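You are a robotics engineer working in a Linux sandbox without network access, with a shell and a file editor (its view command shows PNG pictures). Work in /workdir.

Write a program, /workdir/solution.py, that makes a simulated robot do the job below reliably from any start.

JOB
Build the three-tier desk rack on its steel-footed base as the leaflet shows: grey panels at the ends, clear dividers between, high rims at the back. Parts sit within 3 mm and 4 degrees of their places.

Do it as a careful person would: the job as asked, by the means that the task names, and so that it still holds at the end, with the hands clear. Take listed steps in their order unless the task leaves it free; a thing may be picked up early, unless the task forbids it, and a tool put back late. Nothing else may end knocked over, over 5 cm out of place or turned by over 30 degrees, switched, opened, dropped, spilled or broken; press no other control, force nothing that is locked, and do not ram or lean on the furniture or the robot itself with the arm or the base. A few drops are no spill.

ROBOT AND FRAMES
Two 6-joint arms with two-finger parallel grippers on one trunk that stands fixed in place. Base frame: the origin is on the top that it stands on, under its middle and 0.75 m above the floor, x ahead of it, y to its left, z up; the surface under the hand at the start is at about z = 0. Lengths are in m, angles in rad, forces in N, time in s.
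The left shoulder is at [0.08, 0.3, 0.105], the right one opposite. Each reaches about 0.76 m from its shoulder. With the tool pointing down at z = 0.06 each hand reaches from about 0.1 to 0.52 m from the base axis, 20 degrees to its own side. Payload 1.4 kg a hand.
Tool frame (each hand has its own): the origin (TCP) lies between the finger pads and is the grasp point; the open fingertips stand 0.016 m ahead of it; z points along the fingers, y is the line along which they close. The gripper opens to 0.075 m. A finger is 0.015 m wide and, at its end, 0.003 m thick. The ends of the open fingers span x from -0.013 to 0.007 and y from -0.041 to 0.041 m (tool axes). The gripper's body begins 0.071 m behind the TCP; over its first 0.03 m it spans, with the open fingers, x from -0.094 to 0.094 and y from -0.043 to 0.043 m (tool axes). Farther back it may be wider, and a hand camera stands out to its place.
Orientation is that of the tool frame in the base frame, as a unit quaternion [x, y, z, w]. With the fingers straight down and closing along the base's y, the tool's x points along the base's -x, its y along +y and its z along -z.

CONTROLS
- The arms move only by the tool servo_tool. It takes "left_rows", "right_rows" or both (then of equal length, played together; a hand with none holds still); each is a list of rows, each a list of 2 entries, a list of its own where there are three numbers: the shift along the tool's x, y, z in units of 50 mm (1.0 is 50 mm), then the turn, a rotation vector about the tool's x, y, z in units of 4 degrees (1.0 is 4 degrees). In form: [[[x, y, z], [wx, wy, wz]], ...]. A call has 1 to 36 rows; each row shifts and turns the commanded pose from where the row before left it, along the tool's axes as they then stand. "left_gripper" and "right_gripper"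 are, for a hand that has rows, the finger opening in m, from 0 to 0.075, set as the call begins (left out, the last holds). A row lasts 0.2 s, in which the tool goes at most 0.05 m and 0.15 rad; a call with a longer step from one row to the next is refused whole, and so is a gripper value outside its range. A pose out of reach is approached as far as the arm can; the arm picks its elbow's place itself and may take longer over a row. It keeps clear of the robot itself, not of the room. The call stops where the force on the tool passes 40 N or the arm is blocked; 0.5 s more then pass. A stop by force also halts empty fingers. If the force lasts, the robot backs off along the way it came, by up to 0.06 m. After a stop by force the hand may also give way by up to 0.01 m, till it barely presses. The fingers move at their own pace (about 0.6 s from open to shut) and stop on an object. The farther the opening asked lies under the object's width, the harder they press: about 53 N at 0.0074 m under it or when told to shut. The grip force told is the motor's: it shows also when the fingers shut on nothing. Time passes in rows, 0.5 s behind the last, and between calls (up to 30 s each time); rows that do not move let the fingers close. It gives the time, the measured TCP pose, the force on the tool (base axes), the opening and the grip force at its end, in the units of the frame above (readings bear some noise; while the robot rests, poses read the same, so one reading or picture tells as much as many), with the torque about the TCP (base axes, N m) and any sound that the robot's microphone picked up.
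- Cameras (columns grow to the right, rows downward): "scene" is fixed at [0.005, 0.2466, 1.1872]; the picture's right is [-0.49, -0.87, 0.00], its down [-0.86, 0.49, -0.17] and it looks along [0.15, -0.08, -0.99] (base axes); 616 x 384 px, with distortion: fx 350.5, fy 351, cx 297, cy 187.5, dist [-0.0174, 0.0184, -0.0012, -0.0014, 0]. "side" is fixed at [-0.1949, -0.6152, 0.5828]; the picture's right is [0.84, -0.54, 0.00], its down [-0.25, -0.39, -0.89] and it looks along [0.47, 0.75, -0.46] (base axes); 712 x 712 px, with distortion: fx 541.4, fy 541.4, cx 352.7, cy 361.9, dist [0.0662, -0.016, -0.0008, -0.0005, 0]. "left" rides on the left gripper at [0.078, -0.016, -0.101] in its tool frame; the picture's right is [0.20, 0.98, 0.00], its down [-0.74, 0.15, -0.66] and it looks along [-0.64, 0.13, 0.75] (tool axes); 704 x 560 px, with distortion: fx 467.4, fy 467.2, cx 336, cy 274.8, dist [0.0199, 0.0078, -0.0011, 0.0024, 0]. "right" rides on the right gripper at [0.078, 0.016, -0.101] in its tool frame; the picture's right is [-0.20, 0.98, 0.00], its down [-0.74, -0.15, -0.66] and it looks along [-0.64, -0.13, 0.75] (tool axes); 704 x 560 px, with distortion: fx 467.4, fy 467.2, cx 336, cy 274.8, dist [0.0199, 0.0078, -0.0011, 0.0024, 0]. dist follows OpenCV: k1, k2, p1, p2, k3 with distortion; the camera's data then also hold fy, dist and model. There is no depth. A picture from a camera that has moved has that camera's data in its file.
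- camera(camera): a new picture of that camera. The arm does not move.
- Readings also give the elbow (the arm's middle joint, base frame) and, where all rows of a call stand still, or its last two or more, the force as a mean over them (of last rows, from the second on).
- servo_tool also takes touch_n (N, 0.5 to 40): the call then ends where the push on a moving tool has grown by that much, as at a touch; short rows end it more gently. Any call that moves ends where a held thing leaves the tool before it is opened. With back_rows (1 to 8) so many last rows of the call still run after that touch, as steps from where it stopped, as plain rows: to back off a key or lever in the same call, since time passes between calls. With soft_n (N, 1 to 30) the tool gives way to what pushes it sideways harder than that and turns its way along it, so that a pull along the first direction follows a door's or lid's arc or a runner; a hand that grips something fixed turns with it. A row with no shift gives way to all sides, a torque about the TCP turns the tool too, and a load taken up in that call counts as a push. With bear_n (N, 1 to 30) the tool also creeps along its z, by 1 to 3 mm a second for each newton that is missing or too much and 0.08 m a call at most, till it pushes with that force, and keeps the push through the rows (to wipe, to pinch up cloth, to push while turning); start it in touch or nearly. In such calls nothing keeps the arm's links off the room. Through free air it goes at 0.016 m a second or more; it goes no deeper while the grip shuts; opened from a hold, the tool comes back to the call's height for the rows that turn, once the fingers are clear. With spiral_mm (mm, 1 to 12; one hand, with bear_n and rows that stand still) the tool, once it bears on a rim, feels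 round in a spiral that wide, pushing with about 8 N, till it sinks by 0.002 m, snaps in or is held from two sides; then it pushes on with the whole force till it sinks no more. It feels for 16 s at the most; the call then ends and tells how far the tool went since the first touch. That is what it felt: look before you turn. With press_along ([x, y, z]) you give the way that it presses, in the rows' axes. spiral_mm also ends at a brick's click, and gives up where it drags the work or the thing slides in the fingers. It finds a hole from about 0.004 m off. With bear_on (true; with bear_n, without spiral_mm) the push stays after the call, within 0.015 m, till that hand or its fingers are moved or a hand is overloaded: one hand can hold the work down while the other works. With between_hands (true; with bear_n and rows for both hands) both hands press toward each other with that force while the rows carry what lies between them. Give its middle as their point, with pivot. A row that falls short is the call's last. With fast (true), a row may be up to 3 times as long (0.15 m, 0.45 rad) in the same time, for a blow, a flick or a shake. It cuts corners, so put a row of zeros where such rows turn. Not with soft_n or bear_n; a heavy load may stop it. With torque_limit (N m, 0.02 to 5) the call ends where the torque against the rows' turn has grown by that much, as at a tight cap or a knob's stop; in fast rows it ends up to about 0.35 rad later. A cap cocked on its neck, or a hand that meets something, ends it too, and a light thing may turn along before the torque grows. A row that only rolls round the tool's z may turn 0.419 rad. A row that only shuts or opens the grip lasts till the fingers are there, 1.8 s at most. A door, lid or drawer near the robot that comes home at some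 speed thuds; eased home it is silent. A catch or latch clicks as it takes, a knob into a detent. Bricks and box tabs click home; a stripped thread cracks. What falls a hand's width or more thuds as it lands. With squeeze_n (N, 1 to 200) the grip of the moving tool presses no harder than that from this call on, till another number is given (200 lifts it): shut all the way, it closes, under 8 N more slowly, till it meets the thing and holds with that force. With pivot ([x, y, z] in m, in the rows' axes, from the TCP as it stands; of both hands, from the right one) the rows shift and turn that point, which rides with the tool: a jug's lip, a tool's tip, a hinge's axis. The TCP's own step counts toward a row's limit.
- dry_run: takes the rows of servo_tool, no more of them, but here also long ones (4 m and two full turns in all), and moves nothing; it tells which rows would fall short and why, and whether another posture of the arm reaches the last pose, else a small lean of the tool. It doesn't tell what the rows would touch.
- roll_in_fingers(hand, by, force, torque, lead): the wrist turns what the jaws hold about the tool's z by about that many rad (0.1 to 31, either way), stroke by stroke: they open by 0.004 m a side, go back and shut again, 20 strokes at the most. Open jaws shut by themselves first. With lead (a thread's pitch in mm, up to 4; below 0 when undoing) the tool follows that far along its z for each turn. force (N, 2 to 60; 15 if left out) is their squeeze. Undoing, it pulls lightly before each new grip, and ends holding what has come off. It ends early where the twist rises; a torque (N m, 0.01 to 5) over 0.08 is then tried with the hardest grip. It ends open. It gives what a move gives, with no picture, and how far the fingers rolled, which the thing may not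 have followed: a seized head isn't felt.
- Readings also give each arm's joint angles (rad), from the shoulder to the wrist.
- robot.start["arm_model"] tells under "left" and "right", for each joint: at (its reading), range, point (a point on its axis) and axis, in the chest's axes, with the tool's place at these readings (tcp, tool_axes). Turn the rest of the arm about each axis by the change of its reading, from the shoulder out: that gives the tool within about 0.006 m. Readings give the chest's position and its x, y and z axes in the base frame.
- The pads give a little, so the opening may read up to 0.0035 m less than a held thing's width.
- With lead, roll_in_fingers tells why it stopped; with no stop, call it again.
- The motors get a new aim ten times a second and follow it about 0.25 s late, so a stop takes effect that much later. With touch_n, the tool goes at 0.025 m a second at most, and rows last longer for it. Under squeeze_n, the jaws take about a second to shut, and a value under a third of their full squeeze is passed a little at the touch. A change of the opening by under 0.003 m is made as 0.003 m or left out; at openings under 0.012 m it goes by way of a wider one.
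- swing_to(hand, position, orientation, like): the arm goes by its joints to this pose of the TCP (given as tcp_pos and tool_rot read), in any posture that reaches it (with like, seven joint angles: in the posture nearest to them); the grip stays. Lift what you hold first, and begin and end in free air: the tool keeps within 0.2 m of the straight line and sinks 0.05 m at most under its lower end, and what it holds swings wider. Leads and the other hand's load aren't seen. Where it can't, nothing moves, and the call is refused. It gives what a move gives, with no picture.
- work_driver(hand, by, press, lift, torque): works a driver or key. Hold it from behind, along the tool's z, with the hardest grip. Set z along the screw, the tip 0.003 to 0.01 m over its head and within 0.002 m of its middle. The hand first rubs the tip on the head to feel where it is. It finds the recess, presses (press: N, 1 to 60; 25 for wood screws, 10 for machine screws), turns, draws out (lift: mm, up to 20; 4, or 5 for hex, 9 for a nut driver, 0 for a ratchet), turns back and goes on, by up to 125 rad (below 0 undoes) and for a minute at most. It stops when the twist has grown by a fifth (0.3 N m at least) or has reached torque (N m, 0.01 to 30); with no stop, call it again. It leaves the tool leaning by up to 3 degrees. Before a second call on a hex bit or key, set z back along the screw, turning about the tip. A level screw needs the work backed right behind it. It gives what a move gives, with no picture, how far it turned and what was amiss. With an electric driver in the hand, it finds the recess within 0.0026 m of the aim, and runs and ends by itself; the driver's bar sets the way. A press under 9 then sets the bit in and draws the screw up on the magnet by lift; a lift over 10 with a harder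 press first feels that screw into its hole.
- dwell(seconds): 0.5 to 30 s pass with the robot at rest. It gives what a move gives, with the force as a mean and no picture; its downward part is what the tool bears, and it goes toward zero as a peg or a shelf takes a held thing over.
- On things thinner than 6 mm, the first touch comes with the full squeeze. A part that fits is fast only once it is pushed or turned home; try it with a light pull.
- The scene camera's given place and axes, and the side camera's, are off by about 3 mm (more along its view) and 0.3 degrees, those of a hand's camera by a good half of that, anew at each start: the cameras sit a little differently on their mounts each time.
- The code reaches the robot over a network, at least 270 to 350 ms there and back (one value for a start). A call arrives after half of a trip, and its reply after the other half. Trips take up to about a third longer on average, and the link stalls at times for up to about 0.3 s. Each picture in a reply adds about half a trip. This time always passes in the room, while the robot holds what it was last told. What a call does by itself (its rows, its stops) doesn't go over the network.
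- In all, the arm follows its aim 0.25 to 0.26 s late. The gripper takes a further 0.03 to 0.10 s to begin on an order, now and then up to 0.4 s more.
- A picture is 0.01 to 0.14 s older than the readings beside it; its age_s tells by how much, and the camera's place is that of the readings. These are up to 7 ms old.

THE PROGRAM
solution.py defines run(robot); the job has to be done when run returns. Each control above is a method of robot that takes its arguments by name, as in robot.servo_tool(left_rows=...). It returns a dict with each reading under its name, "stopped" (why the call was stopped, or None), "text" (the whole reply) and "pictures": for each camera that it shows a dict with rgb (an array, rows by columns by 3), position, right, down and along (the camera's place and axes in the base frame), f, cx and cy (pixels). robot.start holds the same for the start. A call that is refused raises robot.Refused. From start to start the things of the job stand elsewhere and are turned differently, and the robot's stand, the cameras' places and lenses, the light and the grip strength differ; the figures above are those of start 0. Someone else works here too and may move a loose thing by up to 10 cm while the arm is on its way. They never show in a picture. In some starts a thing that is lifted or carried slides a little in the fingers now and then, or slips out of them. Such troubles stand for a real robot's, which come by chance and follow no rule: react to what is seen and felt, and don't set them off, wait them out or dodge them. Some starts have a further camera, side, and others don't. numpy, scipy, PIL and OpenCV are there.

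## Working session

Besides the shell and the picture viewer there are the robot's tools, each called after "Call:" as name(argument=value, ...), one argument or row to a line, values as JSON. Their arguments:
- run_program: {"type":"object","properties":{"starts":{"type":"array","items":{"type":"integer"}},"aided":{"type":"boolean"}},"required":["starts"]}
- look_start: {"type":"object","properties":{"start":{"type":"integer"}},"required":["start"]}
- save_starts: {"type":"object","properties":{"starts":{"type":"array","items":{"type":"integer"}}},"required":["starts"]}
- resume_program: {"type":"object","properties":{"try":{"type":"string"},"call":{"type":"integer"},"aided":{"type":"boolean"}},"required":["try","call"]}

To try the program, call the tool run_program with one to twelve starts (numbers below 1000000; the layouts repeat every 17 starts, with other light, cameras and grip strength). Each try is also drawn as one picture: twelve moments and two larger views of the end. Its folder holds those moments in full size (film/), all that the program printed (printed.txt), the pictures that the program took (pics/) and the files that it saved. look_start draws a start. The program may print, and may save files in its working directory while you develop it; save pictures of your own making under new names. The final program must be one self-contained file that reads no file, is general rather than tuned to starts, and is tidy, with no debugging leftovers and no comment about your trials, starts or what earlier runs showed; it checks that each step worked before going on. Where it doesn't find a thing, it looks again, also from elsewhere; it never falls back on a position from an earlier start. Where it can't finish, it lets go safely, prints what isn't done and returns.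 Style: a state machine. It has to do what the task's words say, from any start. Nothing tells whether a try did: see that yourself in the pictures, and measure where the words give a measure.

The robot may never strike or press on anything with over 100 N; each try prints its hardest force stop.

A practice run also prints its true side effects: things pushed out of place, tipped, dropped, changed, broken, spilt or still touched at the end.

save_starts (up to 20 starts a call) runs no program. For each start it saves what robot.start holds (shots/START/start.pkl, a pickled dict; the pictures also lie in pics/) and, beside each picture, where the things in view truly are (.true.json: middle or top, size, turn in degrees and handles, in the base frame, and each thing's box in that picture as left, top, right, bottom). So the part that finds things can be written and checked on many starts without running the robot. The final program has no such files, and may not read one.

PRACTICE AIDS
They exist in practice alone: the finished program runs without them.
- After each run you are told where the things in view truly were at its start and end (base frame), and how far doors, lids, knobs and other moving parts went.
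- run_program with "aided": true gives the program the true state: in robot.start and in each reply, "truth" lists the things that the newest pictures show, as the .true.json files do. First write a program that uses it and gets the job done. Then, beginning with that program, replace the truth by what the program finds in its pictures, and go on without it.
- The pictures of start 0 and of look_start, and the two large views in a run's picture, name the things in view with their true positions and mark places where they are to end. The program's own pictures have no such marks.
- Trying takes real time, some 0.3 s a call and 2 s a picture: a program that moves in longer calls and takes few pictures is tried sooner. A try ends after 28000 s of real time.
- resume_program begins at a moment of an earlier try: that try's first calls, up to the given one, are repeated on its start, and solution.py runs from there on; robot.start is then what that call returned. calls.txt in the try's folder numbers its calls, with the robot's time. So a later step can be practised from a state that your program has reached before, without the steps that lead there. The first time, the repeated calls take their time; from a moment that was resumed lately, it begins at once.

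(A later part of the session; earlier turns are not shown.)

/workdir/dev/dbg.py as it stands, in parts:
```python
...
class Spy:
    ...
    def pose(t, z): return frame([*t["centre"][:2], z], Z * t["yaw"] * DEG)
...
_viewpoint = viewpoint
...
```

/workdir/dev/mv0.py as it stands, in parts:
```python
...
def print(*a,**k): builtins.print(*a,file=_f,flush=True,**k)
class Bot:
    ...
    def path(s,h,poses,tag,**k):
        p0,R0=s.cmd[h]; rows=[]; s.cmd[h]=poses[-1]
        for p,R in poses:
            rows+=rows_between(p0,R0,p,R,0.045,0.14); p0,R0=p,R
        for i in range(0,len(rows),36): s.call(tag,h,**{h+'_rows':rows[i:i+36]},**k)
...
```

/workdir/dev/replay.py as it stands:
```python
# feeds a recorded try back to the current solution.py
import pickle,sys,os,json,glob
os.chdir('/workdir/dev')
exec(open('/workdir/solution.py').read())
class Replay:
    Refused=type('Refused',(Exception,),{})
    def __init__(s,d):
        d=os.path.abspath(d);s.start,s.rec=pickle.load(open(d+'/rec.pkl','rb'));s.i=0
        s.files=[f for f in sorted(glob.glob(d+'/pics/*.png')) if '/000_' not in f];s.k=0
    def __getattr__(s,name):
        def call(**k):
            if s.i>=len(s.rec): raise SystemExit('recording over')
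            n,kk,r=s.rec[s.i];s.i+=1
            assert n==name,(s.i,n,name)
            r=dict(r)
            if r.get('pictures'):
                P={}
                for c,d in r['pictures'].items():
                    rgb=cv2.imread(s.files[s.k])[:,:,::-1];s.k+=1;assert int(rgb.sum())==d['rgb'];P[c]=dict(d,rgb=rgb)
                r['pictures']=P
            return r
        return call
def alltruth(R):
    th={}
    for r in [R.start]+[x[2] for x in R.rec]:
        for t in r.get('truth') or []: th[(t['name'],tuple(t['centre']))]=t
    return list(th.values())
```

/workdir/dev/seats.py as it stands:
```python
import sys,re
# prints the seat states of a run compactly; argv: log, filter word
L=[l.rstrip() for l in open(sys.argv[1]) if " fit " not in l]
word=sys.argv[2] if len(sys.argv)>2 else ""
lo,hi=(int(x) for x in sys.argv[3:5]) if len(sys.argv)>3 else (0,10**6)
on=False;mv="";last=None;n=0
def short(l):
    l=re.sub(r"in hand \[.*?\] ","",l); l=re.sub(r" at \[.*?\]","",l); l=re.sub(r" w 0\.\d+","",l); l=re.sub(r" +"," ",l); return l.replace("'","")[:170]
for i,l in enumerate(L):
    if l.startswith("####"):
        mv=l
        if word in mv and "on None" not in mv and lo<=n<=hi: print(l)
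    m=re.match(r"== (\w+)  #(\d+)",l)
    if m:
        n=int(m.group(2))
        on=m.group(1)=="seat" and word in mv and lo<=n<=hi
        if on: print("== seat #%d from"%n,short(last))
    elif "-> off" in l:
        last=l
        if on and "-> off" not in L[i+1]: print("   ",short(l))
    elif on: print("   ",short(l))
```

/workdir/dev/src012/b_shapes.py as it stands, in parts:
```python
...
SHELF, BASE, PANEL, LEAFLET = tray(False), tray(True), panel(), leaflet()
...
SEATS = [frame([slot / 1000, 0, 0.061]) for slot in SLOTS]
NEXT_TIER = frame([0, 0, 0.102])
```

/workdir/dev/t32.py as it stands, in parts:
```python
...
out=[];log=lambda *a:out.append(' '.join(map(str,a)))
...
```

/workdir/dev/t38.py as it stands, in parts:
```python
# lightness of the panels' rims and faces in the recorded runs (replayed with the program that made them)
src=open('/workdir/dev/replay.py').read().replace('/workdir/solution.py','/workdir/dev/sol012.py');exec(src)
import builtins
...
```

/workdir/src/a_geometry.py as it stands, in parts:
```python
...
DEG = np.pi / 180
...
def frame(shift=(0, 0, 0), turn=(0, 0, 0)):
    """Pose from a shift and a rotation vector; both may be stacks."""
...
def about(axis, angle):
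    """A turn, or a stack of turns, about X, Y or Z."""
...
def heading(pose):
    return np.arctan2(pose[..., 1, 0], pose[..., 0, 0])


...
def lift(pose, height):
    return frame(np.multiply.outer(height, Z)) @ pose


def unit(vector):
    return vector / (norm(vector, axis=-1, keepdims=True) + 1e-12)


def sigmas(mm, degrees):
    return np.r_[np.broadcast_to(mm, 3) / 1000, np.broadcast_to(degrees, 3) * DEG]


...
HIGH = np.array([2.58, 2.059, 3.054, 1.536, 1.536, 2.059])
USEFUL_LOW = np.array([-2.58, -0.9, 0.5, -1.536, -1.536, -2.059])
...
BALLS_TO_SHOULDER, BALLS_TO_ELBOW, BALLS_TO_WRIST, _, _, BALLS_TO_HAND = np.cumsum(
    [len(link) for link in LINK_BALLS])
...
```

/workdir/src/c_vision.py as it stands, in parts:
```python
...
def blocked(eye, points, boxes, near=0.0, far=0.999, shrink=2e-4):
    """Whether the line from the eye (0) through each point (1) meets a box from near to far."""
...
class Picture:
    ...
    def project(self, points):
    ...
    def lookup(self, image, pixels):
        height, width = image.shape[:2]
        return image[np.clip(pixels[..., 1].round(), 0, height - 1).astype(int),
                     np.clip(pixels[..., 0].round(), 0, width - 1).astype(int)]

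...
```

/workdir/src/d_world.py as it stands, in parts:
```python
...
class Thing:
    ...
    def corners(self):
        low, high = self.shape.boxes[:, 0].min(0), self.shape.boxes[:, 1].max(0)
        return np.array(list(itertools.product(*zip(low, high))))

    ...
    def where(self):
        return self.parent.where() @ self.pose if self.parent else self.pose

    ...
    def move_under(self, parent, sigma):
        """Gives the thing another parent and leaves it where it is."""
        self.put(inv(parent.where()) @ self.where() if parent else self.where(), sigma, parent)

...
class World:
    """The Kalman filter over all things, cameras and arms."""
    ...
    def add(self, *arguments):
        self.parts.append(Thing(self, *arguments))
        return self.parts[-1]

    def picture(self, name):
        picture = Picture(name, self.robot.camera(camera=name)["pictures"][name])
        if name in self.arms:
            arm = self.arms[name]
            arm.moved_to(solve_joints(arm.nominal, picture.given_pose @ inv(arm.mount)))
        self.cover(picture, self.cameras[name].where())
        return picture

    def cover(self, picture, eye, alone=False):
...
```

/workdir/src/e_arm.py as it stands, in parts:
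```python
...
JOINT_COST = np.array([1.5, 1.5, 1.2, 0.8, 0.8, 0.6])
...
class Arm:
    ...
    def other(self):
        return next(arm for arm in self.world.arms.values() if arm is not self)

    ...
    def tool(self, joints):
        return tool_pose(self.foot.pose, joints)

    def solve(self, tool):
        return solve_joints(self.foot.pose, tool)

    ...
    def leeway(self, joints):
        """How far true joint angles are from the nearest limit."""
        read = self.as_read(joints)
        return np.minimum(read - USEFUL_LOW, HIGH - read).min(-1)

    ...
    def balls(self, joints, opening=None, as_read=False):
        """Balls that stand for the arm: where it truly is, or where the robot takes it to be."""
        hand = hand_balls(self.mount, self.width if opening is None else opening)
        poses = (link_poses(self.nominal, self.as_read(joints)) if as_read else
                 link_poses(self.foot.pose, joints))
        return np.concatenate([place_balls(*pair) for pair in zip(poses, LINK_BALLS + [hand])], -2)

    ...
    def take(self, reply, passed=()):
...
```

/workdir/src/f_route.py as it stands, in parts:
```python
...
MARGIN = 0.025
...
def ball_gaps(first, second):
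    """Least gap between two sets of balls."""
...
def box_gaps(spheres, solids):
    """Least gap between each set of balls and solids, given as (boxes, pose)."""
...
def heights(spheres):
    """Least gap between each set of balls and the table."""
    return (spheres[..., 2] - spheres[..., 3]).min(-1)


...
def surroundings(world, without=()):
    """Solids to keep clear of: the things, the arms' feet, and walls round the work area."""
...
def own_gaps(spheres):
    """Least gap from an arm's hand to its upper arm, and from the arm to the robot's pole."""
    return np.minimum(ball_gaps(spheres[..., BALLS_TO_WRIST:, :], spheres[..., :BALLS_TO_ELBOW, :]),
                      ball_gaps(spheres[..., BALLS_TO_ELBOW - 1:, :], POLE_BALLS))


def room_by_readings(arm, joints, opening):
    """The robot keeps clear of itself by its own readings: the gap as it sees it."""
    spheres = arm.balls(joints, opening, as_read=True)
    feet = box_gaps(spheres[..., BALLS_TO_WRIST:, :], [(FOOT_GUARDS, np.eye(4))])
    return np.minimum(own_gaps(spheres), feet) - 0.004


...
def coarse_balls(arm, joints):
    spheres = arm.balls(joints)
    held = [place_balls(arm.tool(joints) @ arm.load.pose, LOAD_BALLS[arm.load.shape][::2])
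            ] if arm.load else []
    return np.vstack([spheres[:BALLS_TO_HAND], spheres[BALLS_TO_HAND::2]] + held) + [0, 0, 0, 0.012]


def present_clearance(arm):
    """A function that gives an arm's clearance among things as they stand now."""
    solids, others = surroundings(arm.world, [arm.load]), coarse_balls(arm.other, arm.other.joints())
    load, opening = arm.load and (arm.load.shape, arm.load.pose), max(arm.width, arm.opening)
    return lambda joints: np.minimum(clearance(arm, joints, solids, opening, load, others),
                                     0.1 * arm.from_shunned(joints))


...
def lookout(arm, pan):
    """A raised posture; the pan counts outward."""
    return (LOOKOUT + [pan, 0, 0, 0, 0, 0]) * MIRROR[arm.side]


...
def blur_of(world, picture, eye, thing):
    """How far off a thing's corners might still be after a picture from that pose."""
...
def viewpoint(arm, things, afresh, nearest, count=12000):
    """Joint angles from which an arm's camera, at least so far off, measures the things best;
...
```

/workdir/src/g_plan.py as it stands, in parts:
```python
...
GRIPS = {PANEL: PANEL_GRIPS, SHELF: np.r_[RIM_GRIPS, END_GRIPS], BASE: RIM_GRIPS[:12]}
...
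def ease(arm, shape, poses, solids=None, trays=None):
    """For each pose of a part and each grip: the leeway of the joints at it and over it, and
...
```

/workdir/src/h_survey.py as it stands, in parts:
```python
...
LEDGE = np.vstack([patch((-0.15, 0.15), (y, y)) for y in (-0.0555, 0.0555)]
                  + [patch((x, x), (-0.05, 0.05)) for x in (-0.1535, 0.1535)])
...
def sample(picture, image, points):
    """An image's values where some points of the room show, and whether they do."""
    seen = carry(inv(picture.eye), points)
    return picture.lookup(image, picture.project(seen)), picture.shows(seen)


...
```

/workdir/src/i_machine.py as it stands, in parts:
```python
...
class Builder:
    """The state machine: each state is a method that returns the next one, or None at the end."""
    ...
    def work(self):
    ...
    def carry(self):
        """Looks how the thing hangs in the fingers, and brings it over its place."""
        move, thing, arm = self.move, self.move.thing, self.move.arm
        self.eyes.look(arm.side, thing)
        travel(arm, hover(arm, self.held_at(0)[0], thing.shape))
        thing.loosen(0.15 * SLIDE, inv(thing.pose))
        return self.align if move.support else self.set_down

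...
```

```bash
cd /workdir; export OMP_NUM_THREADS=1 OPENBLAS_NUM_THREADS=1; cat dev/t32.py | head -40; cat > dev/t41.py <<'E'
import sys
d=sys.argv[1]
exec(open('/workdir/dev/replay.py').read().replace("os.chdir('/workdir/dev')","d=os.path.abspath(d);os.chdir('/workdir/dev')"))
log=lambda *a:None
draw=lambda *a:None
_vo=values_on
def values_on(picture,image,thing,points):
    if points is LEDGE:
        P=carry(thing.where(),points); v,sh=sample(picture,image,P); out=[int(sh.sum())]
        for s in thing.world.things:
            back=inv(s.where()); b=blocked((back@picture.eye)[:3,3],carry(back,P),s.shape.boxes,shrink=-0.0015)
            if (b&sh).any(): out.append((s.name+("*" if s is thing else ""),int((b&sh).sum())))
        print(thing.where()[:3,3].round(3),"eye in thing",(inv(thing.where())@picture.eye)[:3,3].round(3),out,len(points))
    return _vo(picture,image,thing,points)
SURVEY_ONLY=True
Builder(Spy(Replay(d))).work()
E
time python dev/t41.py runs/014_start55
```

```text
from replay import *
draw=lambda *a:None
out=[];log=lambda *a:out.append(' '.join(map(str,a)))
import resource
for d in sys.argv[1:]:
    R=Replay(d);truth=alltruth(R);spy=Spy(R);b=Builder(spy);B[0]=b;w=b.world;b.now='t';pics=[];hand=[]
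    if '009' in d:
      for name in b.eyes.fixed: p=Picture(name,R.start['pictures'][name]);w.cover(p,w.cameras[name].where());pics.append(p)
    for n,k,r in list(R.rec):
        rep=getattr(R,n)(**k)
        if n!='camera':
            for a in w.arms.values(): a.take(rep)
        elif k['camera'] in SIDES: hand.append((k['camera'],rep,{s:a.read.copy() for s,a in w.arms.items()}))
        else: p=Picture(k['camera'],rep['pictures'][k['camera']]);w.cover(p,w.cameras[p.name].where());pics.append(p)
        if len(hand)==6: break
    if os.environ.get('NOSIDE'): pics=[p for p in pics if p.name=='scene'];b.eyes.fixed=['scene']
    def rep_(tag):
        line=d[-7:]+tag
        for th,keys in [(t,('shelf','base')) for t in b.trays]+[(b.holder,0),(b.leaflet,('leaflet',))]:
            ts=[t for t in R.start['truth']+truth if any(k in t['name'] for k in keys)] if keys else [dict(centre=[np.median([t['centre'][0] for t in truth if 'grey' in t['name']][:4]),np.mean([f([t['centre'][1] for t in truth if 'grey' in t['name']][:4]) for f in (min,max)])],yaw=90)]
            pose=th.where();t=min(ts,key=lambda t:norm(t['centre'][:2]-pose[:2,3]));per=180 if th is b.holder else 360
            line+=' | %s %3.0f %4.0f'%('LOST' if th in w.lost else t.get('name','h')[:4],1000*norm(t['centre'][:2]-pose[:2,3]),(heading(pose)/DEG-t['yaw']+per/2)%per-per/2)
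        print(line,flush=True)
    wanted=list(w.lost);t0=time.time();out.clear();c=Chart();[c.add(p) for p in pics];b.eyes.place(wanted,c,pics);rep_(' A')
    if os.environ.get('V'): print('\n'.join(o for o in out if 'holder' in o or 'chart' in o))
    for side,rep,reads in hand:
        for s,q in reads.items(): w.arms[s].moved_to(q)
        p=Picture(side,rep['pictures'][side]);w.cover(p,w.cameras[side].where());out.clear();w.bear_on(p);b.eyes.study(p);c.add(p)
    out.clear();b.eyes.place(wanted,c,pics);rep_(' C')
    if os.environ.get('V'): print('\n'.join(o for o in out if 'holder' in o or 'chart' in o))
    print('   ',[o.split("'")[1][:4] if "'" in o else '-' for o in out if 'chart' in o],'%.0fs'%(time.time()-t0),resource.getrusage(0).ru_maxrss//1024,'MB')
[0.153 0.559 0.   ] eye in thing [-0.06   0.101  0.232] [151, ('shelf*', 99)] 202
[0.471 0.389 0.   ] eye in thing [-0.156  0.223  0.207] [195, ('shelf*', 94)] 202
[0.238 0.132 0.008] eye in thing [-0.087 -0.009  0.257] [161, ('shelf*', 161)] 202
real	1m0.840s
user	1m0.328s
sys	0m0.363s
```

```bash
cd /workdir; export OMP_NUM_THREADS=1 OPENBLAS_NUM_THREADS=1; cat > dev/t42.py <<'E'
import sys
d=sys.argv[1];N=int(sys.argv[2])
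exec(open('/workdir/dev/replay.py').read().replace("os.chdir('/workdir/dev')","d=os.path.abspath(d);os.chdir('/workdir/dev')"))
log=lambda *a:None
R=Replay(d);w=World(Spy(R))
truth=R.rec[N][2].get('truth')
r=[x[2] for x in R.rec[:N] if x[0]!='camera'][-1]
for a in w.arms.values(): a.take(r); print(a.side,a.joints().round(2))
x,y,yaw=map(float,sys.argv[3:6]);side=sys.argv[6]
s=sigmas(1,.3)
base=w.add('base',BASE,frame([x,y,.008],yaw*DEG*Z),s);sh=w.add('shelf',SHELF,NEXT_TIER,s,base)
for t in (base,sh):
    for p in SEATS: w.add('panel',PANEL,p,s,t)
arm=w.arms[side];top=w.add('top',SHELF,lift(sh.where()@NEXT_TIER,.03),s);top.move_under(arm.other,s);arm.other.load=top
for t in R.start['truth']:
    if 'leaflet' in t['name']: w.add('leaflet',LEAFLET,frame([*t['centre'][:2],0],t['yaw']*DEG*Z),s)
things=[sh,top];count=12000;nearest=.22;rng=w.rng
points = np.vstack([carry(thing.where(), thing.corners()) for thing in things])
aside = frame(turn=np.c_[rng.uniform(0.1, 0.35, count), rng.uniform(-0.2, 0.2, count),np.zeros(count)])
eyes = (frame(points.mean(0)) @ about(Z, rng.uniform(-np.pi, np.pi, count))
            @ about(X, -rng.uniform(95, 175, count) * DEG) @ about(Z, rng.normal(np.pi, 0.9, count))
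            @ frame(-np.outer(rng.uniform(nearest, 0.65, count), Z)) @ inv(aside))
joints = arm.solve(eyes @ inv(arm.mount));good=joints[arm.leeway(joints)>.1];print('good',len(good))
if len(good):
    sp=arm.balls(good);fr=sp[:,BALLS_TO_SHOULDER:]
    G=np.array([box_gaps(fr,surroundings(w,[top])),heights(fr),own_gaps(sp),room_by_readings(arm,good,.028),ball_gaps(fr,coarse_balls(arm.other,arm.other.joints()))])
    print('pass each',(G>.035).sum(1),'all',(G>.035).all(0).sum(),(G>.025).all(0).sum())
print(viewpoint(arm,things,False,.22))
E
python dev/t42.py runs/014_start61 279 0.212 -0.125 -44 right; grep -n "cost 6.80" -B12 runs/014_start65/log.txt | grep -v fit | cut -c1-160
```

```text
left [-1.24  0.35  0.81  1.25  0.32  0.39]
right [-0.72 -0.61  1.66  1.44  0.18 -1.72]
good 6
pass each [4 6 6 6 0] all 0 0
(array([-0.7169, -0.607 ,  1.665 ,  1.442 ,  0.1781, -1.7161]), np.float64(0.011107496467346212))
513:   viewpoint left ['shelf'] cost 6.80 [ 0.29 -0.6   1.65  1.34 -0.19  1.7 ] 0.1s
```

```bash
cd /workdir; export OMP_NUM_THREADS=1 OPENBLAS_NUM_THREADS=1; cat > dev/t43.py <<'E'
import sys
d='/workdir/runs/014_start61'
exec(open('/workdir/dev/replay.py').read())
log=lambda *a:None
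GAZE = unit(np.array([0, -0.22, 1]))
def viewpoint2(arm, things, afresh, nearest, count=80000):
    world, lens, now = arm.world, arm.lens, arm.joints()
    points = np.vstack([carry(thing.where(), thing.corners()) for thing in things])
    joints = world.rng.uniform(USEFUL_LOW + 0.1, HIGH - 0.1, (count, 6)) + now - arm.read
    towards = heading(frame(turn=[0,0,np.arctan2(*(points.mean(0)-arm.foot.pose[:3,3])[1::-1])]))
    joints[:,0] = towards + joints[:,0]*0.6
    eyes = arm.tool(joints) @ arm.mount
    ray = points.mean(0) - eyes[:, :3, 3]
    good = np.flatnonzero(((unit(ray) * (eyes[:, :3, :3] @ GAZE)).sum(1) > np.cos(CONE)) & (ray[:, 2] < -0.03)
                          & (norm(ray, axis=1) > nearest) & (norm(ray, axis=1) < 0.65) & (arm.leeway(joints)>.1))
    global NG; NG=len(good)
    world.cover(lens, world.cameras[arm.side].where(), alone=True)
    seen = carry(inv(eyes[good]), points)
    inside = (lens.lookup(lens.robot_depth, lens.project(seen)) > 0.15).mean(1)
    effort = norm((joints[good] - now) * JOINT_COST, axis=1)
    order = np.argsort(seen[..., 2].mean(1) - inside + 0.04 * effort + afresh * (effort < 0.8))
    choices, gaps = now[None][afresh:], present_clearance(arm)
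    for batch in np.array_split(joints[good[order]], 8):
        if len(choices) < 40 and len(batch):
            choices = np.r_[choices, batch[gaps(batch) > MARGIN + 0.01]]
    best = None, np.inf
    for choice in np.r_[choices[:8], choices[8::4][:14]]:
        eye = arm.tool(choice) @ arm.mount
        world.cover(lens, eye)
        cost = np.mean([blur_of(world, lens, eye, thing) for thing in things])
        cost *= 0.8 if (choice == now).all() else 1 + 0.06 * norm((choice - now) * JOINT_COST)
        best = min(best, (choice, cost), key=lambda item: item[1])
    return best
CONE=.3
R=Replay(d)
print('aside dir',carry(frame(turn=[.22,0,0]),[Z]))
for x,y,yaw,side in [(.212,-.125,-44,'right'),(.416,-.122,163,'left'),(.316,.184,139,'right'),(.232,.045,145,'right'),(.232,.045,145,'left'),(.25,.15,40,'left'),(.3,-.2,60,'right')]:
  for mode in ('shelf','panel'):
    w=World(Spy(R));s=sigmas(1,.3)
    base=w.add('base',BASE,frame([x,y,.008],yaw*DEG*Z),s);sh=w.add('shelf',SHELF,NEXT_TIER,s,base)
    for t in (base,sh):
        for p in SEATS: last=w.add('panel',PANEL,p,s,t)
    arm=w.arms[side];o=arm.other
    if mode=='shelf': top=w.add('top',SHELF,lift(sh.where()@NEXT_TIER,.03),s)
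    else: top=last;top.pose=lift(top.pose,.04)
    q=ease(o,top.shape,top.where())
    o.read=o.solve(top.where()@GRIPS[top.shape][q.argmax()]) if q.max()>-.3 else lookout(o,.3)
    arm.read=lookout(arm,.7);top.move_under(o,s);o.load=top
    t0=time.time();j,c=_viewpoint(arm,[sh,top],False,.22);t1=time.time();j2,c2=viewpoint2(arm,[sh,top],False,.22)
    print(x,y,side,mode,'q %.2f old %.2f (%.1fs) new %.2f (%.1fs) n %d'%(q.max(),c*1e3,t1-t0,c2*1e3,time.time()-t1,NG),j2.round(2))
E
python dev/t43.py
```

```text
aside dir [[ 0.     -0.2182  0.9759]]
0.212 -0.125 right shelf q -1.00 old 11.11 (0.1s) new 11.11 (0.2s) n 4 [-0.7  -0.6   1.65  1.35  0.2  -1.7 ]
0.212 -0.125 right panel q -1.00 old 0.95 (0.1s) new 1.11 (0.2s) n 5 [ 0.19 -0.75  1.9   1.18  0.4  -1.86]
0.416 -0.122 left shelf q -0.04 old 0.57 (0.7s) new 0.63 (0.8s) n 317 [-0.63  0.14  1.13  1.42 -0.54  0.35]
0.416 -0.122 left panel q 0.27 old 0.73 (0.6s) new 1.00 (0.7s) n 278 [-0.21  0.09  2.06  0.63 -1.44  0.24]
0.316 0.184 right shelf q 0.18 old 0.93 (0.6s) new 1.00 (0.7s) n 340 [ 1.09 -0.34  1.8   0.75 -0.34  1.39]
0.316 0.184 right panel q -0.40 old 1.32 (0.5s) new 1.23 (0.7s) n 370 [ 1.47  0.09  1.47  0.89 -0.35 -1.47]
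0.232 0.045 right shelf q 0.09 old 0.99 (0.4s) new 1.09 (0.5s) n 109 [ 1.98 -0.78  2.21  0.91 -0.74 -1.94]
0.232 0.045 right panel q -0.33 old 1.14 (0.4s) new 0.96 (0.6s) n 151 [ 1.21 -0.04  1.45  1.27  0.22  0.11]
0.232 0.045 left shelf q -1.00 old 0.65 (0.1s) new 5.52 (0.2s) n 38 [ 0.02 -0.67  1.72  1.42 -0.71  1.69]
0.232 0.045 left panel q 0.27 old 8.96 (0.1s) new 8.96 (0.1s) n 6 [ 0.7  -0.6   1.65  1.35 -0.2   1.7 ]
0.25 0.15 left shelf q -1.00 old 9.62 (0.1s) new 9.62 (0.1s) n 4 [ 0.7  -0.6   1.65  1.35 -0.2   1.7 ]
0.25 0.15 left panel q -1.00 old 0.75 (0.2s) new 0.95 (0.3s) n 12 [-0.29 -0.61  1.81  1.25 -0.19  1.17]
0.3 -0.2 right shelf q -1.00 old 6.87 (0.1s) new 6.87 (0.1s) n 8 [-0.7  -0.6   1.65  1.35  0.2  -1.7 ]
0.3 -0.2 right panel q 0.27 old 1.51 (0.2s) new 1.60 (0.4s) n 60 [ 1.36 -0.74  1.98  1.2  -0.77  1.11]
```

```bash
cd /workdir; export OMP_NUM_THREADS=1 OPENBLAS_NUM_THREADS=1; python - <<'E'
s=open('dev/t43.py').read()
a=s.index("    joints = world.rng.uniform(USEFUL");b=s.index("    global NG")
s=s[:a]+'''    rng=world.rng
    aside = frame(turn=rng.normal([0.22, 0, 0], [SA, SB, 0], (count, 3)))
    eyes = (frame(points.mean(0)) @ about(Z, rng.uniform(-np.pi, np.pi, count))
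            @ about(X, -rng.uniform(95, 175, count) * DEG) @ about(Z, rng.normal(np.pi, SR, count))
            @ frame(-np.outer(rng.uniform(NN, 0.65, count), Z)) @ inv(aside))
    joints = arm.solve(eyes @ inv(arm.mount))
    good = np.flatnonzero(arm.leeway(joints) > 0.1)
'''+s[b:]
s=s.replace("count=80000","count=40000").replace("CONE=.3","SA,SB,SR,NN=map(float,sys.argv[1:5])")
open('dev/t44.py','w').write(s)
E
python dev/t44.py .15 .25 1.2 .22 | cut -c1-120; python dev/t44.py .2 .35 1.2 .16 | cut -c1-120
```

```text
aside dir [[ 0.     -0.2182  0.9759]]
0.212 -0.125 right shelf q -1.00 old 11.11 (0.1s) new 7.32 (0.2s) n 53 [ 0.67 -0.59  1.42  1.41  0.12 -0.35]
0.212 -0.125 right panel q -1.00 old 0.95 (0.1s) new 0.92 (0.5s) n 101 [-0.15 -0.79  1.97  1.38  0.52  0.64]
0.416 -0.122 left shelf q -0.04 old 0.57 (0.6s) new 0.63 (0.7s) n 1429 [-0.94 -0.18  1.66  0.89  0.07 -0.93]
0.416 -0.122 left panel q 0.27 old 0.73 (0.5s) new 0.76 (0.6s) n 1539 [-0.4  -0.01  1.77  0.73 -1.04  0.81]
0.316 0.184 right shelf q 0.18 old 0.93 (0.5s) new 1.00 (0.6s) n 1475 [0.57 0.24 1.03 1.43 0.48 1.87]
0.316 0.184 right panel q -0.40 old 1.32 (0.4s) new 1.00 (0.6s) n 1733 [ 1.33  0.05  1.65  0.66 -0.15 -1.66]
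0.232 0.045 right shelf q 0.09 old 0.99 (0.4s) new 0.92 (0.5s) n 793 [ 0.69 -0.62  1.89  0.87  0.06  1.81]
0.232 0.045 right panel q -0.33 old 1.14 (0.4s) new 0.83 (0.6s) n 1082 [ 0.87 -0.25  1.9   1.02  0.63 -0.74]
0.232 0.045 left shelf q -1.00 old 0.65 (0.1s) new 1.74 (0.5s) n 338 [-1.43 -0.74  1.63  1.37  0.16  1.95]
0.232 0.045 left panel q 0.27 old 8.96 (0.1s) new 2.77 (0.3s) n 139 [-0.1  -0.58  1.64  1.3  -0.76  1.73]
0.25 0.15 left shelf q -1.00 old 9.62 (0.1s) new 4.01 (0.2s) n 61 [-0.58 -0.58  1.39  1.38  0.11 -1.59]
0.25 0.15 left panel q -1.00 old 0.75 (0.2s) new 0.98 (0.4s) n 162 [-0.74 -0.62  1.75  1.41  0.21 -0.31]
0.3 -0.2 right shelf q -1.00 old 6.87 (0.1s) new 1.62 (0.4s) n 117 [ 0.81 -0.73  1.71  1.27 -0.06 -0.93]
0.3 -0.2 right panel q 0.27 old 1.51 (0.3s) new 1.90 (0.5s) n 497 [ 1.62 -0.69  1.94  1.3  -0.93 -1.81]
aside dir [[ 0.     -0.2182  0.9759]]
0.212 -0.125 right shelf q -1.00 old 11.11 (0.1s) new 0.97 (0.4s) n 393 [ 0.17 -0.43  1.39  1.43  0.22  1.92]
0.212 -0.125 right panel q -1.00 old 0.95 (0.1s) new 0.93 (0.5s) n 616 [ 0.65 -0.65  1.87  1.29 -0.15 -1.49]
0.416 -0.122 left shelf q -0.04 old 0.57 (0.6s) new 0.54 (0.7s) n 1656 [-0.32 -0.04  1.75  0.58 -0.87  1.82]
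0.416 -0.122 left panel q 0.27 old 0.73 (0.6s) new 0.75 (0.7s) n 2004 [-0.53 -0.43  2.52  0.02 -0.73  1.03]
0.316 0.184 right shelf q 0.18 old 0.93 (0.5s) new 1.07 (0.7s) n 1740 [ 1.69 -0.29  2.18  0.08 -0.67 -1.75]
0.316 0.184 right panel q -0.40 old 1.32 (0.5s) new 1.05 (0.6s) n 1970 [ 1.47  0.01  1.79  0.57 -0.41 -1.45]
0.232 0.045 right shelf q 0.09 old 0.99 (0.4s) new 1.20 (0.6s) n 1449 [ 0.38 -0.68  1.93  1.19  0.61  1.5 ]
0.232 0.045 right panel q -0.33 old 1.14 (0.4s) new 1.16 (0.6s) n 1836 [ 0.71 -0.41  2.15  0.6   0.98 -1.18]
0.232 0.045 left shelf q -1.00 old 0.65 (0.1s) new 1.23 (0.6s) n 929 [-0.57 -0.8   1.8   1.13 -0.21 -1.75]
0.232 0.045 left panel q 0.27 old 8.96 (0.1s) new 3.00 (0.5s) n 724 [-0.09  0.16  1.85  1.41 -0.88  1.62]
0.25 0.15 left shelf q -1.00 old 9.62 (0.1s) new 3.31 (0.4s) n 458 [ 0.78 -0.66  1.98  1.32 -0.86 -1.62]
0.25 0.15 left panel q -1.00 old 0.75 (0.3s) new 0.92 (0.4s) n 795 [-0.32 -0.77  2.13  0.83 -0.01  1.84]
0.3 -0.2 right shelf q -1.00 old 6.87 (0.1s) new 1.34 (0.6s) n 589 [ 0.49 -0.72  1.59  1.18 -0.02 -1.59]
0.3 -0.2 right panel q 0.27 old 1.51 (0.3s) new 1.57 (0.5s) n 1207 [ 0.36 -0.56  1.65  1.38  0.23 -0.57]
```

```bash
cd /workdir; python dev/seats.py runs/014_start54/log.txt "" 50 200 | head -60
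```

```text
#### move grey panel by right lean 60 grip [0.    0.029 0.026] q 0.26 to [0.22  0.261 0.069] 140 on base
== seat #82 from  -> off [ 0.9 1.1 21.4 | -0.70 0.78 -0.60] doubt [0.5 1.4 2.5] true ([0.7, 1.8, 20.6], yaw, 179.0, tilt, 1)
     #83 t324 r n5 miss [ 1.1 0.1 1.6 | 0.16 -0.17 -0.41] dq [ 0 0 -4 2 -7 -2] F [0.2, -0.3, 2.4]
     #84 t326 r n7 miss [ 1.8 1.3 14.8 | 1.32 -1.41 -0.56] dq [ 4 -18 -8 -6 -23 12] F [-2.5, -2.7, 7.3]
     -> off [ 0.4 -3.2 13.5 | -2.77 0.83 -1.38] doubt [0.5 1.7 2.1] true ([-0.3, -1.6, 13.6], yaw, 178.0, tilt, 3)
     #89 t334 r n9 miss [ 2.3 3.8 20.5 | 2.70 -0.97 -0.31] dq [ -1 -25 -7 -20 -11 7] F [-0.3, -3.5, 5.1]
     -> off [ -0.1 -8.7 14.2 | -5.23 -0.16 -2.00] doubt [0.6 1.8 2.1] true ([-1.6, -7.2, 12.6], yaw, 179.0, tilt, 5)
     #94 t340 r n5 miss [ -2.3 2.8 0.5 | 0.97 0.80 0.55] dq [ 0 0 3 -12 16 -11] F [0.3, -0.6, -3.7]
== seat #112 from  -> off [ 1.8 0.7 22.3 | -0.87 1.00 -0.07] doubt [0.4 0.7 0.7] true ([1.2, 1.9, 21.6], yaw, -180.0, tilt, 2)
     #113 t370 r n6 miss [ 0.4 1.1 1.6 | -0.11 -0.23 0.16] dq [ 0 3 -10 5 0 6] F [-0.8, -1.2, 3.5]
     #114 t373 r n7 miss [ 1.7 0.6 14.6 | 0.76 -1.19 -0.16] dq [ 1 -18 -14 9 -14 15] F [-2.9, -4.7, 6.3]
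     -> off [ 2.0 -2.3 11.8 | -1.98 1.90 0.16] doubt [0.5 1.3 1.3] true ([1.8, 1.1, 11.6], yaw, -180.0, tilt, 3)
     #117 t379 r n8 miss [ 1.9 2.1 18.9 | 2.03 -0.69 -0.48] dq [ 0 -25 -11 -1 -11 2] F [-3.4, -4.3, 7.7]
     -> off [ 1.5 -0.6 11.7 | -3.95 1.29 0.83] doubt [0.7 1.7 1.7] true ([1.7, 1.9, 10.6], yaw, -179.0, tilt, 5)
     #120 t384 r n5 miss [ -3.5 -0.2 -2.0 | -0.06 0.84 1.21] dq [-1 -6 11 -2 27 -1] F [-0.4, -0.5, -3.8]
== seat #141 from  -> off [ -0.5 -0.2 22.2 | 0.20 -0.58 0.74] doubt [0.4 0.8 0.8] true ([-1.8, 1.4, 21.6], yaw, -179.0, tilt, 1)
     #142 t417 r n6 miss [ 0.2 0.2 1.7 | 0.05 -0.16 0.08] dq [ 0 -2 -2 1 0 3] F [-1.4, -0.2, 3.8]
     #143 t420 r n7 miss [ 0.6 -0.3 4.1 | 0.14 -0.17 -0.21] dq [ 0 -6 -6 8 -5 0] F [-1.3, -0.1, 5.2]
     -> off [ -0.5 -1.5 1.5 | -0.26 -0.33 0.63] doubt [0.4 1.1 1.3] true ([-1.2, 0.6, -0.4], yaw, -179.0, tilt, 1)
#### move grey panel by right lean 30 grip [0.    0.017 0.026] q 0.25 to [0.409 0.102 0.069] 139 on base
== seat #179 from  -> off [ 0.1 -0.2 43.4 | 0.57 0.81 -0.19] doubt [0.6 1.3 2.2] true ([-0.2, 0.9, 32.6], yaw, -180.0, tilt, 7)
     #180 t493 r n13 miss [ 2.2 2.9 3.8 | 0.66 -0.67 0.03] dq [ 1 1 -10 -7 -2 0] F [5.1, 5.0, 4.3]
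     #181 t498 r n21 miss [ 1.4 2.7 3.3 | 0.78 -0.88 0.10] dq [ 2 -7 6 -20 -3 1] F [-2.2, -4.0, -2.6]
     #182 t501 r n7 miss [ -0.5 -0.2 16.6 | 0.65 -0.64 0.11] dq [ 0 -18 -30 33 0 2] F [-0.2, -0.3, 10.9]
     -> off [ -0.5 -4.4 13.2 | -1.70 -0.04 -0.05] doubt [0.6 1.6 2.4] true ([-1.1, -4.0, 2.6], yaw, -180.0, tilt, 4)
     #184 t505 r n9 miss [ -1.5 -0.9 19.6 | 0.51 -0.58 0.16] dq [ 1 -23 -36 46 0 2] F [-1.5, -3.6, 14.7]
     -> off [ -0.6 -3.5 12.4 | -2.18 -0.08 -0.06] doubt [0.5 1.7 2.5] true ([-0.4, -3.4, 1.6], yaw, -180.0, tilt, 4)
     #186 t509 r n6 miss [ 1.3 1.8 -17.8 | -1.67 1.41 0.02] dq [ 1 46 -19 11 0 0] F [-1.7, -2.4, -0.9]
== seat #195 from  -> off [ -0.2 -0.3 17.6 | 0.15 -0.71 0.24] doubt [0.5 0.6 0.7] true ([-0.3, -0.5, 14.6], yaw, -179.0, tilt, 1)
     #196 t532 r n4 miss [ -0.5 -0.4 4.7 | 0.11 -0.21 0.10] dq [ 0 -7 -6 9 0 2] F [5.0, 4.1, 2.0]
     #197 t538 r n21 miss [ -0.3 -1.1 -1.9 | -0.02 0.19 0.08] dq [-2 -2 9 -5 4 1] F [-3.0, -5.2, -2.7]
     #198 t540 r n5 miss [ 0.5 1.2 5.4 | -0.07 -0.20 -0.10] dq [ 2 2 -24 21 -5 -1] F [0.9, 0.7, 8.6]
     -> off [ 0.3 -0.8 1.0 | -0.03 0.05 0.04] doubt [0.5 0.6 0.7] true ([0.4, -1.3, -0.4], yaw, -180.0, tilt, 0)
```

```bash
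cd /workdir; grep -n "wide fit taken" -B2 runs/014_start52/log.txt | cut -c1-170 | head -30
```

```text
289-   #77 fit right grey panel x1 score 0.20 sup   22/ 100 d [  0.4  -0.6   0.1 | -0.23 -0.25  0.03] need 24 0.0s
290-   #77 fit right grey panel x1 score 0.54 sup   53/ 100 d [ -0.2  -3.6   1.2 | -7.40  0.10 -0.13] need 32 wide 0.2s
291:   ~~ wide fit taken for grey panel
--
308-   #85 fit right grey panel x1 score 0.15 sup   14/  92 d [  0.4  -0.1   0.2 |  0.07 -0.14  0.01] need 24 0.0s
309-   #85 fit right grey panel x1 score 0.52 sup   48/  92 d [  0.0  -4.1  -1.3 | -9.54 -0.37 -0.00] need 30 wide 0.1s
310:   ~~ wide fit taken for grey panel
--
340-   #95 fit right grey panel x1 score 0.26 sup   52/ 133 d [ -1.8   3.6   3.4 | -3.17  0.56  0.73] need 30 0.1s
341-   #95 fit right grey panel x1 score 0.71 sup  110/ 133 d [ -1.7   4.7   4.6 | -7.29 -1.24 -0.32] need 42 wide 0.1s
342:   ~~ wide fit taken for grey panel
--
480-   #139 fit right clear divider x1 score 0.13 sup   13/  95 d [  0.2  -0.1   0.2 | -0.01 -0.03  0.06] need 24 0.0s
481-   #139 fit right clear divider x1 score 0.70 sup   67/  95 d [ -0.3  -7.0  -1.3 | -14.38 -0.59  0.61] need 31 wide 0.2s
482:   ~~ wide fit taken for clear divider
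--
567-   #167 fit right grey panel x1 score 0.34 sup   36/  93 d [  0.4  -0.9  -0.0 | -0.56 -0.47  0.05] need 24 0.0s
568-   #167 fit right grey panel x1 score 0.61 sup   56/  93 d [  0.0  -3.5  -1.1 | -5.88 -0.26 -0.11] need 29 wide 0.1s
569:   ~~ wide fit taken for grey panel
--
587-   #174 fit right grey panel x1 score 0.46 sup   47/  87 d [  0.2  -1.3  -0.2 | -1.84 -0.31  0.14] need 23 0.1s
588-   #174 fit right grey panel x1 score 0.67 sup   61/  87 d [ -0.1  -3.2  -1.1 | -6.26  0.01  0.09] need 28 wide 0.3s
589:   ~~ wide fit taken for grey panel
```

```bash
cd /workdir; awk '/move grey panel by right lean 30/{f=1} f{print; n++} n>95{exit}' runs/014_start54/log.txt | grep -v "fit .* \(shelf\|leaflet\|holder\)" | sed 's/ at \[[^]]*\]//; s/  */ /g' | cut -c1-200
```

```text
#### move grey panel by right lean 30 grip [0. 0.017 0.026] q 0.25 to [0.409 0.102 0.069] 139 on base
== approach #149 t429 real 1100
 #150 t435 r n11 miss [ 1.6 0.0 3.3 | 0.29 -0.61 -0.20] dq [-2 -4 -7 -1 -2 -1] F [2.0, 2.0, 1.6] w 0.0281
 #151 fit right grey panel x1 score 0.63 sup 83/ 126 d [ -0.2 0.3 -1.0 | 0.03 0.11 0.05] need 28 0.4s
 -> rel [-37.9 0.5 -62.6 | -0.38 -0.11 0.60] doubt [0.8 1.4 1.2] true ([0.293, -0.185, 0.055], -90.0, 0, 'est', [0.296, -0.19, 0.055])
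 #152 t439 r n5 miss [ 0.4 0.6 0.7 | 0.43 -0.25 -0.08] dq [-1 -4 1 -4 3 -2] F [2.9, 0.5, 3.3] w 0.0281
 #153 fit right grey panel x1 score 0.64 sup 101/ 152 d [ 0.1 -0.2 -0.9 | 0.02 0.01 -0.01] need 26 0.2s
 -> rel [-20.7 -0.4 -36.4 | -0.10 -0.10 0.43] doubt [0.7 1.3 1.1] true ([0.293, -0.185, 0.055], -90.0, 0, 'est', [0.296, -0.19, 0.054])
 #154 t443 r n6 miss [ -0.2 0.2 0.6 | -0.25 -0.37 0.16] dq [ 6 -3 1 0 -8 0] F [0.0, -0.4, 2.6] w 0.0281
== grasp #154 t443 real 1118
 #156 t449 r n13 miss [ -0.7 -1.3 -3.2 | -0.50 0.48 0.35] dq [-2 3 8 -2 1 9] F [-2.3, -2.0, -4.2] w 0.0050
== carry #156 t449 real 1124
 #157 fit right grey panel x1 score 0.65 sup 64/ 93 d [ 0.2 -0.1 -0.2 | 0.79 1.23 0.17] need 27 0.1s
 #157 fit right grey panel x1 score 0.68 sup 65/ 93 d [ 0.2 0.3 -1.4 | 4.77 0.65 0.06] need 30 wide 0.1s
 -> off [-108.1 296.3 51.4 | 2.45 1.19 -47.70] doubt [1. 2. 2.2] in hand [ -0.2 0.3 0.4 | 0.92 1.02 -0.63] true ([-108.7, 294.7, 40.6], 'yaw', 133.0, 'tilt', 10)
 route right corners 3 gaps [38. 26.] goal [ 0.85 0.78 0.66 1.18 0.03 -0.02] 0.2s
 #158 t457 r n26 miss [ 2.2 -3.0 -3.4 | -0.34 -0.09 -0.06] dq [ -6 -10 31 -18 -2 7] F [-5.0, -5.7, -2.9] w 0.0050
== align #158 t457 real 1133
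 #159 fit right base x2 score 0.84 sup 94/ 119 d [ 1.4 1.4 0.6 | 0.10 -0.11 0.36] need 34 1.1s
 #159 fit right grey panel x1 score 0.62 sup 61/ 93 d [ 0.2 0.3 -0.2 | 0.63 0.14 0.11] need 24 0.0s
 #159 fit right grey panel x1 score 0.64 sup 62/ 93 d [ 0.2 0.5 -1.0 | 3.00 -0.13 0.13] need 27 wide 0.2s
 -> off [ -4.7 0.3 60.2 | 0.91 0.35 -0.17] doubt [0.8 1.8 2.3] in hand [ -0.2 0.3 0.4 | 0.95 1.63 -0.73] true ([-4.3, 2.5, 48.6], 'yaw', -180.0, 'tilt', 9)
 #160 t460 r n3 miss [ -1.8 -1.1 -1.7 | -0.41 0.54 -0.15] dq [ 1 3 -2 11 0 -4] F [5.8, 6.2, 2.2] w 0.0050
 #161 t462 r n2 miss [ -0.7 -0.8 -1.7 | -0.16 0.10 0.13] dq [ 0 -4 13 -5 1 2] F [5.7, 5.6, 2.3] w 0.0050
 #162 t463 r n2 miss [ 0.8 0.8 1.5 | 0.17 -0.23 0.10] dq [ 0 2 -8 1 0 2] F [-0.6, -1.2, -3.5] w 0.0050
 #163 fit right base x2 score 0.87 sup 166/ 182 d [ 0.2 0.7 1.0 | 0.02 -0.02 0.06] need 32 1.1s
 #163 fit right grey panel x1 score 0.67 sup 65/ 91 d [ 0.1 0.3 -0.1 | 0.47 0.03 0.05] need 23 0.1s
 #163 fit right grey panel x1 score 0.69 sup 67/ 91 d [ 0.2 0.6 -0.8 | 2.50 -0.21 0.06] need 27 wide 0.2s
 -> off [ 1.0 -1.1 46.7 | 0.30 0.27 0.53] doubt [0.7 1.6 2.3] in hand [ -0.1 0.4 0.4 | 0.94 2.07 -0.74] true ([1.2, 0.8, 35.6], 'yaw', -179.0, 'tilt', 7)
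 #164 t466 r n4 miss [ 1.3 2.9 17.0 | 1.89 -1.74 0.25] dq [ 1 -27 -7 -11 0 3] F [2.4, 2.7, 2.2] w 0.0050
 #165 t468 r n3 miss [ 3.1 4.0 -4.7 | 0.38 -0.67 0.12] dq [ 2 8 11 -31 -4 2] F [0.4, 0.7, 1.8] w 0.0050
 #166 t470 r n2 miss [ 3.4 3.3 -3.8 | 0.65 -0.69 -0.05] dq [ 0 2 18 -36 -2 0] F [-3.9, -4.4, -3.9] w 0.0050
 #167 fit right base x2 score 0.87 sup 300/ 373 d [ 0.8 1.3 -1.1 | 0.25 0.04 -0.01] need 34 0.7s
 #167 fit right grey panel x1 score 0.70 sup 67/ 91 d [ 0.1 0.3 -0.1 | 0.40 -0.01 0.01] need 23 0.0s
 #167 fit right grey panel x1 score 0.72 sup 69/ 91 d [ 0.1 0.7 -0.7 | 2.17 -0.20 0.00] need 27 wide 0.2s
 -> off [ -0.3 -6.1 19.2 | -0.68 0.50 -0.11] doubt [0.6 1.5 2.2] in hand [ -0.1 0.4 0.3 | 0.91 2.45 -0.72] true ([-0.5, -4.8, 8.6], 'yaw', -180.0, 'tilt', 6)
 #168 t472 r n4 miss [ -1.5 -1.5 -2.2 | -0.72 0.46 0.16] dq [ 1 6 -6 15 -1 3] F [-4.9, -7.5, -4.1] w 0.0050
 #169 t474 r n2 miss [ -1.5 -1.8 -0.9 | -0.32 0.30 -0.03] dq [ 0 -4 8 4 0 -1] F [-4.5, -5.9, -3.8] w 0.0050
 #170 t476 r n2 miss [ -0.7 -0.7 -0.1 | -0.23 0.27 -0.10] dq [ 0 3 -7 10 0 -2] F [-4.7, -6.8, -3.0] w 0.0050
 #171 fit right base x2 score 0.88 sup 157/ 181 d [ 0.9 0.0 -0.0 | 0.03 -0.08 0.06] need 31 0.6s
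 #171 fit right grey panel x1 score 0.68 sup 65/ 91 d [ 0.1 0.3 -0.1 | 0.33 -0.01 0.01] need 23 0.1s
 #171 fit right grey panel x1 score 0.69 sup 67/ 91 d [ 0.1 0.7 -0.6 | 2.04 -0.20 0.01] need 27 wide 0.3s
 -> off [ 0.0 0.6 46.9 | 0.79 0.40 -0.32] doubt [0.6 1.4 2.2] in hand [ -0.0 0.4 0.3 | 0.89 2.77 -0.70] true ([-0.1, 2.3, 35.6], 'yaw', -180.0, 'tilt', 7)
 #172 t478 r n4 miss [ 2.3 2.6 10.3 | 1.35 -1.35 -0.08] dq [ 1 -16 -2 -15 -3 -1] F [2.8, 3.2, 1.5] w 0.0050
 #173 t480 r n3 miss [ 2.8 2.8 0.9 | 0.81 -0.79 -0.09] dq [ 0 -3 9 -26 -2 -1] F [-0.1, -0.5, 0.4] w 0.0050
 #174 t482 r n2 miss [ 2.4 3.2 1.7 | 0.87 -0.57 -0.18] dq [ 0 0 0 -18 0 -4] F [1.1, 1.4, 0.9] w 0.0050
 #175 fit right base x2 score 0.86 sup 253/ 313 d [ 1.0 1.5 -1.0 | 0.29 -0.07 0.12] need 33 0.9s
 #175 fit right grey panel x1 score 0.70 sup 67/ 91 d [ 0.0 0.2 -0.1 | 0.30 0.02 0.02] need 23 0.0s
 #175 fit right grey panel x1 score 0.72 sup 69/ 91 d [ 0.1 0.5 -0.6 | 1.99 -0.14 0.02] need 27 wide 0.2s
 -> off [ 0.1 -5.7 24.0 | -0.95 0.50 -0.57] doubt [0.6 1.3 2.2] in hand [ -0.0 0.4 0.3 | 0.88 3.05 -0.69] true ([0.9, -4.9, 13.6], 'yaw', -180.0, 'tilt', 6)
 #176 t485 r n4 miss [ -2.1 -2.4 -2.4 | -0.67 0.26 0.40] dq [ 1 -5 13 3 0 8] F [-5.0, -5.8, -3.9] w 0.0050
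 #177 t486 r n2 miss [ -1.2 -1.3 -2.5 | -0.87 0.74 0.00] dq [ 0 15 -22 27 0 0] F [-5.2, -6.8, -3.8] w 0.0050
 #178 t488 r n2 miss [ 0.1 0.2 -2.5 | -0.15 0.13 0.01] dq [ 0 3 4 -3 0 0] F [5.0, 5.2, 3.4] w 0.0050
 #179 fit right base x2 score 0.89 sup 168/ 185 d [ 0.7 0.5 0.6 | 0.01 -0.09 0.05] need 32 0.9s
 #179 fit right grey panel x1 score 0.64 sup 60/ 91 d [ 0.0 0.2 -0.0 | 0.27 0.02 0.01] need 23 0.0s
 #179 fit right grey panel x1 score 0.66 sup 64/ 91 d [ 0.1 0.5 -0.6 | 1.97 -0.14 0.02] need 27 wide 0.3s
 -> off [ 0.1 -0.2 43.4 | 0.57 0.81 -0.19] doubt [0.6 1.3 2.2] in hand [ -0.0 0.4 0.2 | 0.86 3.30 -0.67] true ([-0.2, 0.9, 32.6], 'yaw', -180.0, 'tilt', 7)
== seat #179 t488 real 1183
 #180 t493 r n13 miss [ 2.2 2.9 3.8 | 0.66 -0.67 0.03] dq [ 1 1 -10 -7 -2 0] F [5.1, 5.0, 4.3] w 0.0050
 #181 t498 r n21 miss [ 1.4 2.7 3.3 | 0.78 -0.88 0.10] dq [ 2 -7 6 -20 -3 1] F [-2.2, -4.0, -2.6] w 0.0050
 #182 t501 r n7 miss [ -0.5 -0.2 16.6 | 0.65 -0.64 0.11] dq [ 0 -18 -30 33 0 2] F [-0.2, -0.3, 10.9] w 0.0050
 #183 fit right base x2 score 0.85 sup 343/ 434 d [ 1.7 0.7 -2.1 | 0.22 0.04 0.04] need 35 1.2s
 #183 fit right grey panel x1 score 0.70 sup 64/ 87 d [ 0.0 0.1 -0.1 | 0.46 0.02 0.02] need 23 0.0s
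 #183 fit right grey panel x1 score 0.70 sup 66/ 87 d [ 0.0 0.2 -0.4 | 1.55 -0.10 0.03] need 27 wide 0.1s
 -> off [ -0.5 -4.4 13.2 | -1.70 -0.04 -0.05] doubt [0.6 1.6 2.4] in hand [ -0.1 0.4 0.3 | 0.85 3.75 -0.67] true ([-1.1, -4.0, 2.6], 'yaw', -180.0, 'tilt', 4)
 #184 t505 r n9 miss [ -1.5 -0.9 19.6 | 0.51 -0.58 0.16] dq [ 1 -23 -36 46 0 2] F [-1.5, -3.6, 14.7] w 0.0050
 #185 fit right base x2 score 0.86 sup 344/ 422 d [ 0.9 0.4 -1.3 | 0.16 -0.08 -0.03] need 32 1.2s
 #185 fit right grey panel x1 score 0.70 sup 63/ 84 d [ 0.0 0.0 -0.1 | 0.42 -0.00 0.00] need 23 0.1s
 #185 fit right grey panel x1 score 0.70 sup 63/ 84 d [ 0.0 0.1 -0.3 | 1.25 -0.10 0.01] need 27 wide 0.3s
 -> off [ -0.6 -3.5 12.4 | -2.18 -0.08 -0.06] doubt [0.5 1.7 2.5] in hand [ -0.2 0.4 0.3 | 0.84 4.17 -0.66] true ([-0.4, -3.4, 1.6], 'yaw', -180.0, 'tilt', 4)
 #186 t509 r n6 miss [ 1.3 1.8 -17.8 | -1.67 1.41 0.02] dq [ 1 46 -19 11 0 0] F [-1.7, -2.4, -0.9] w 0.0050
== align #186 t509 real 1210
```

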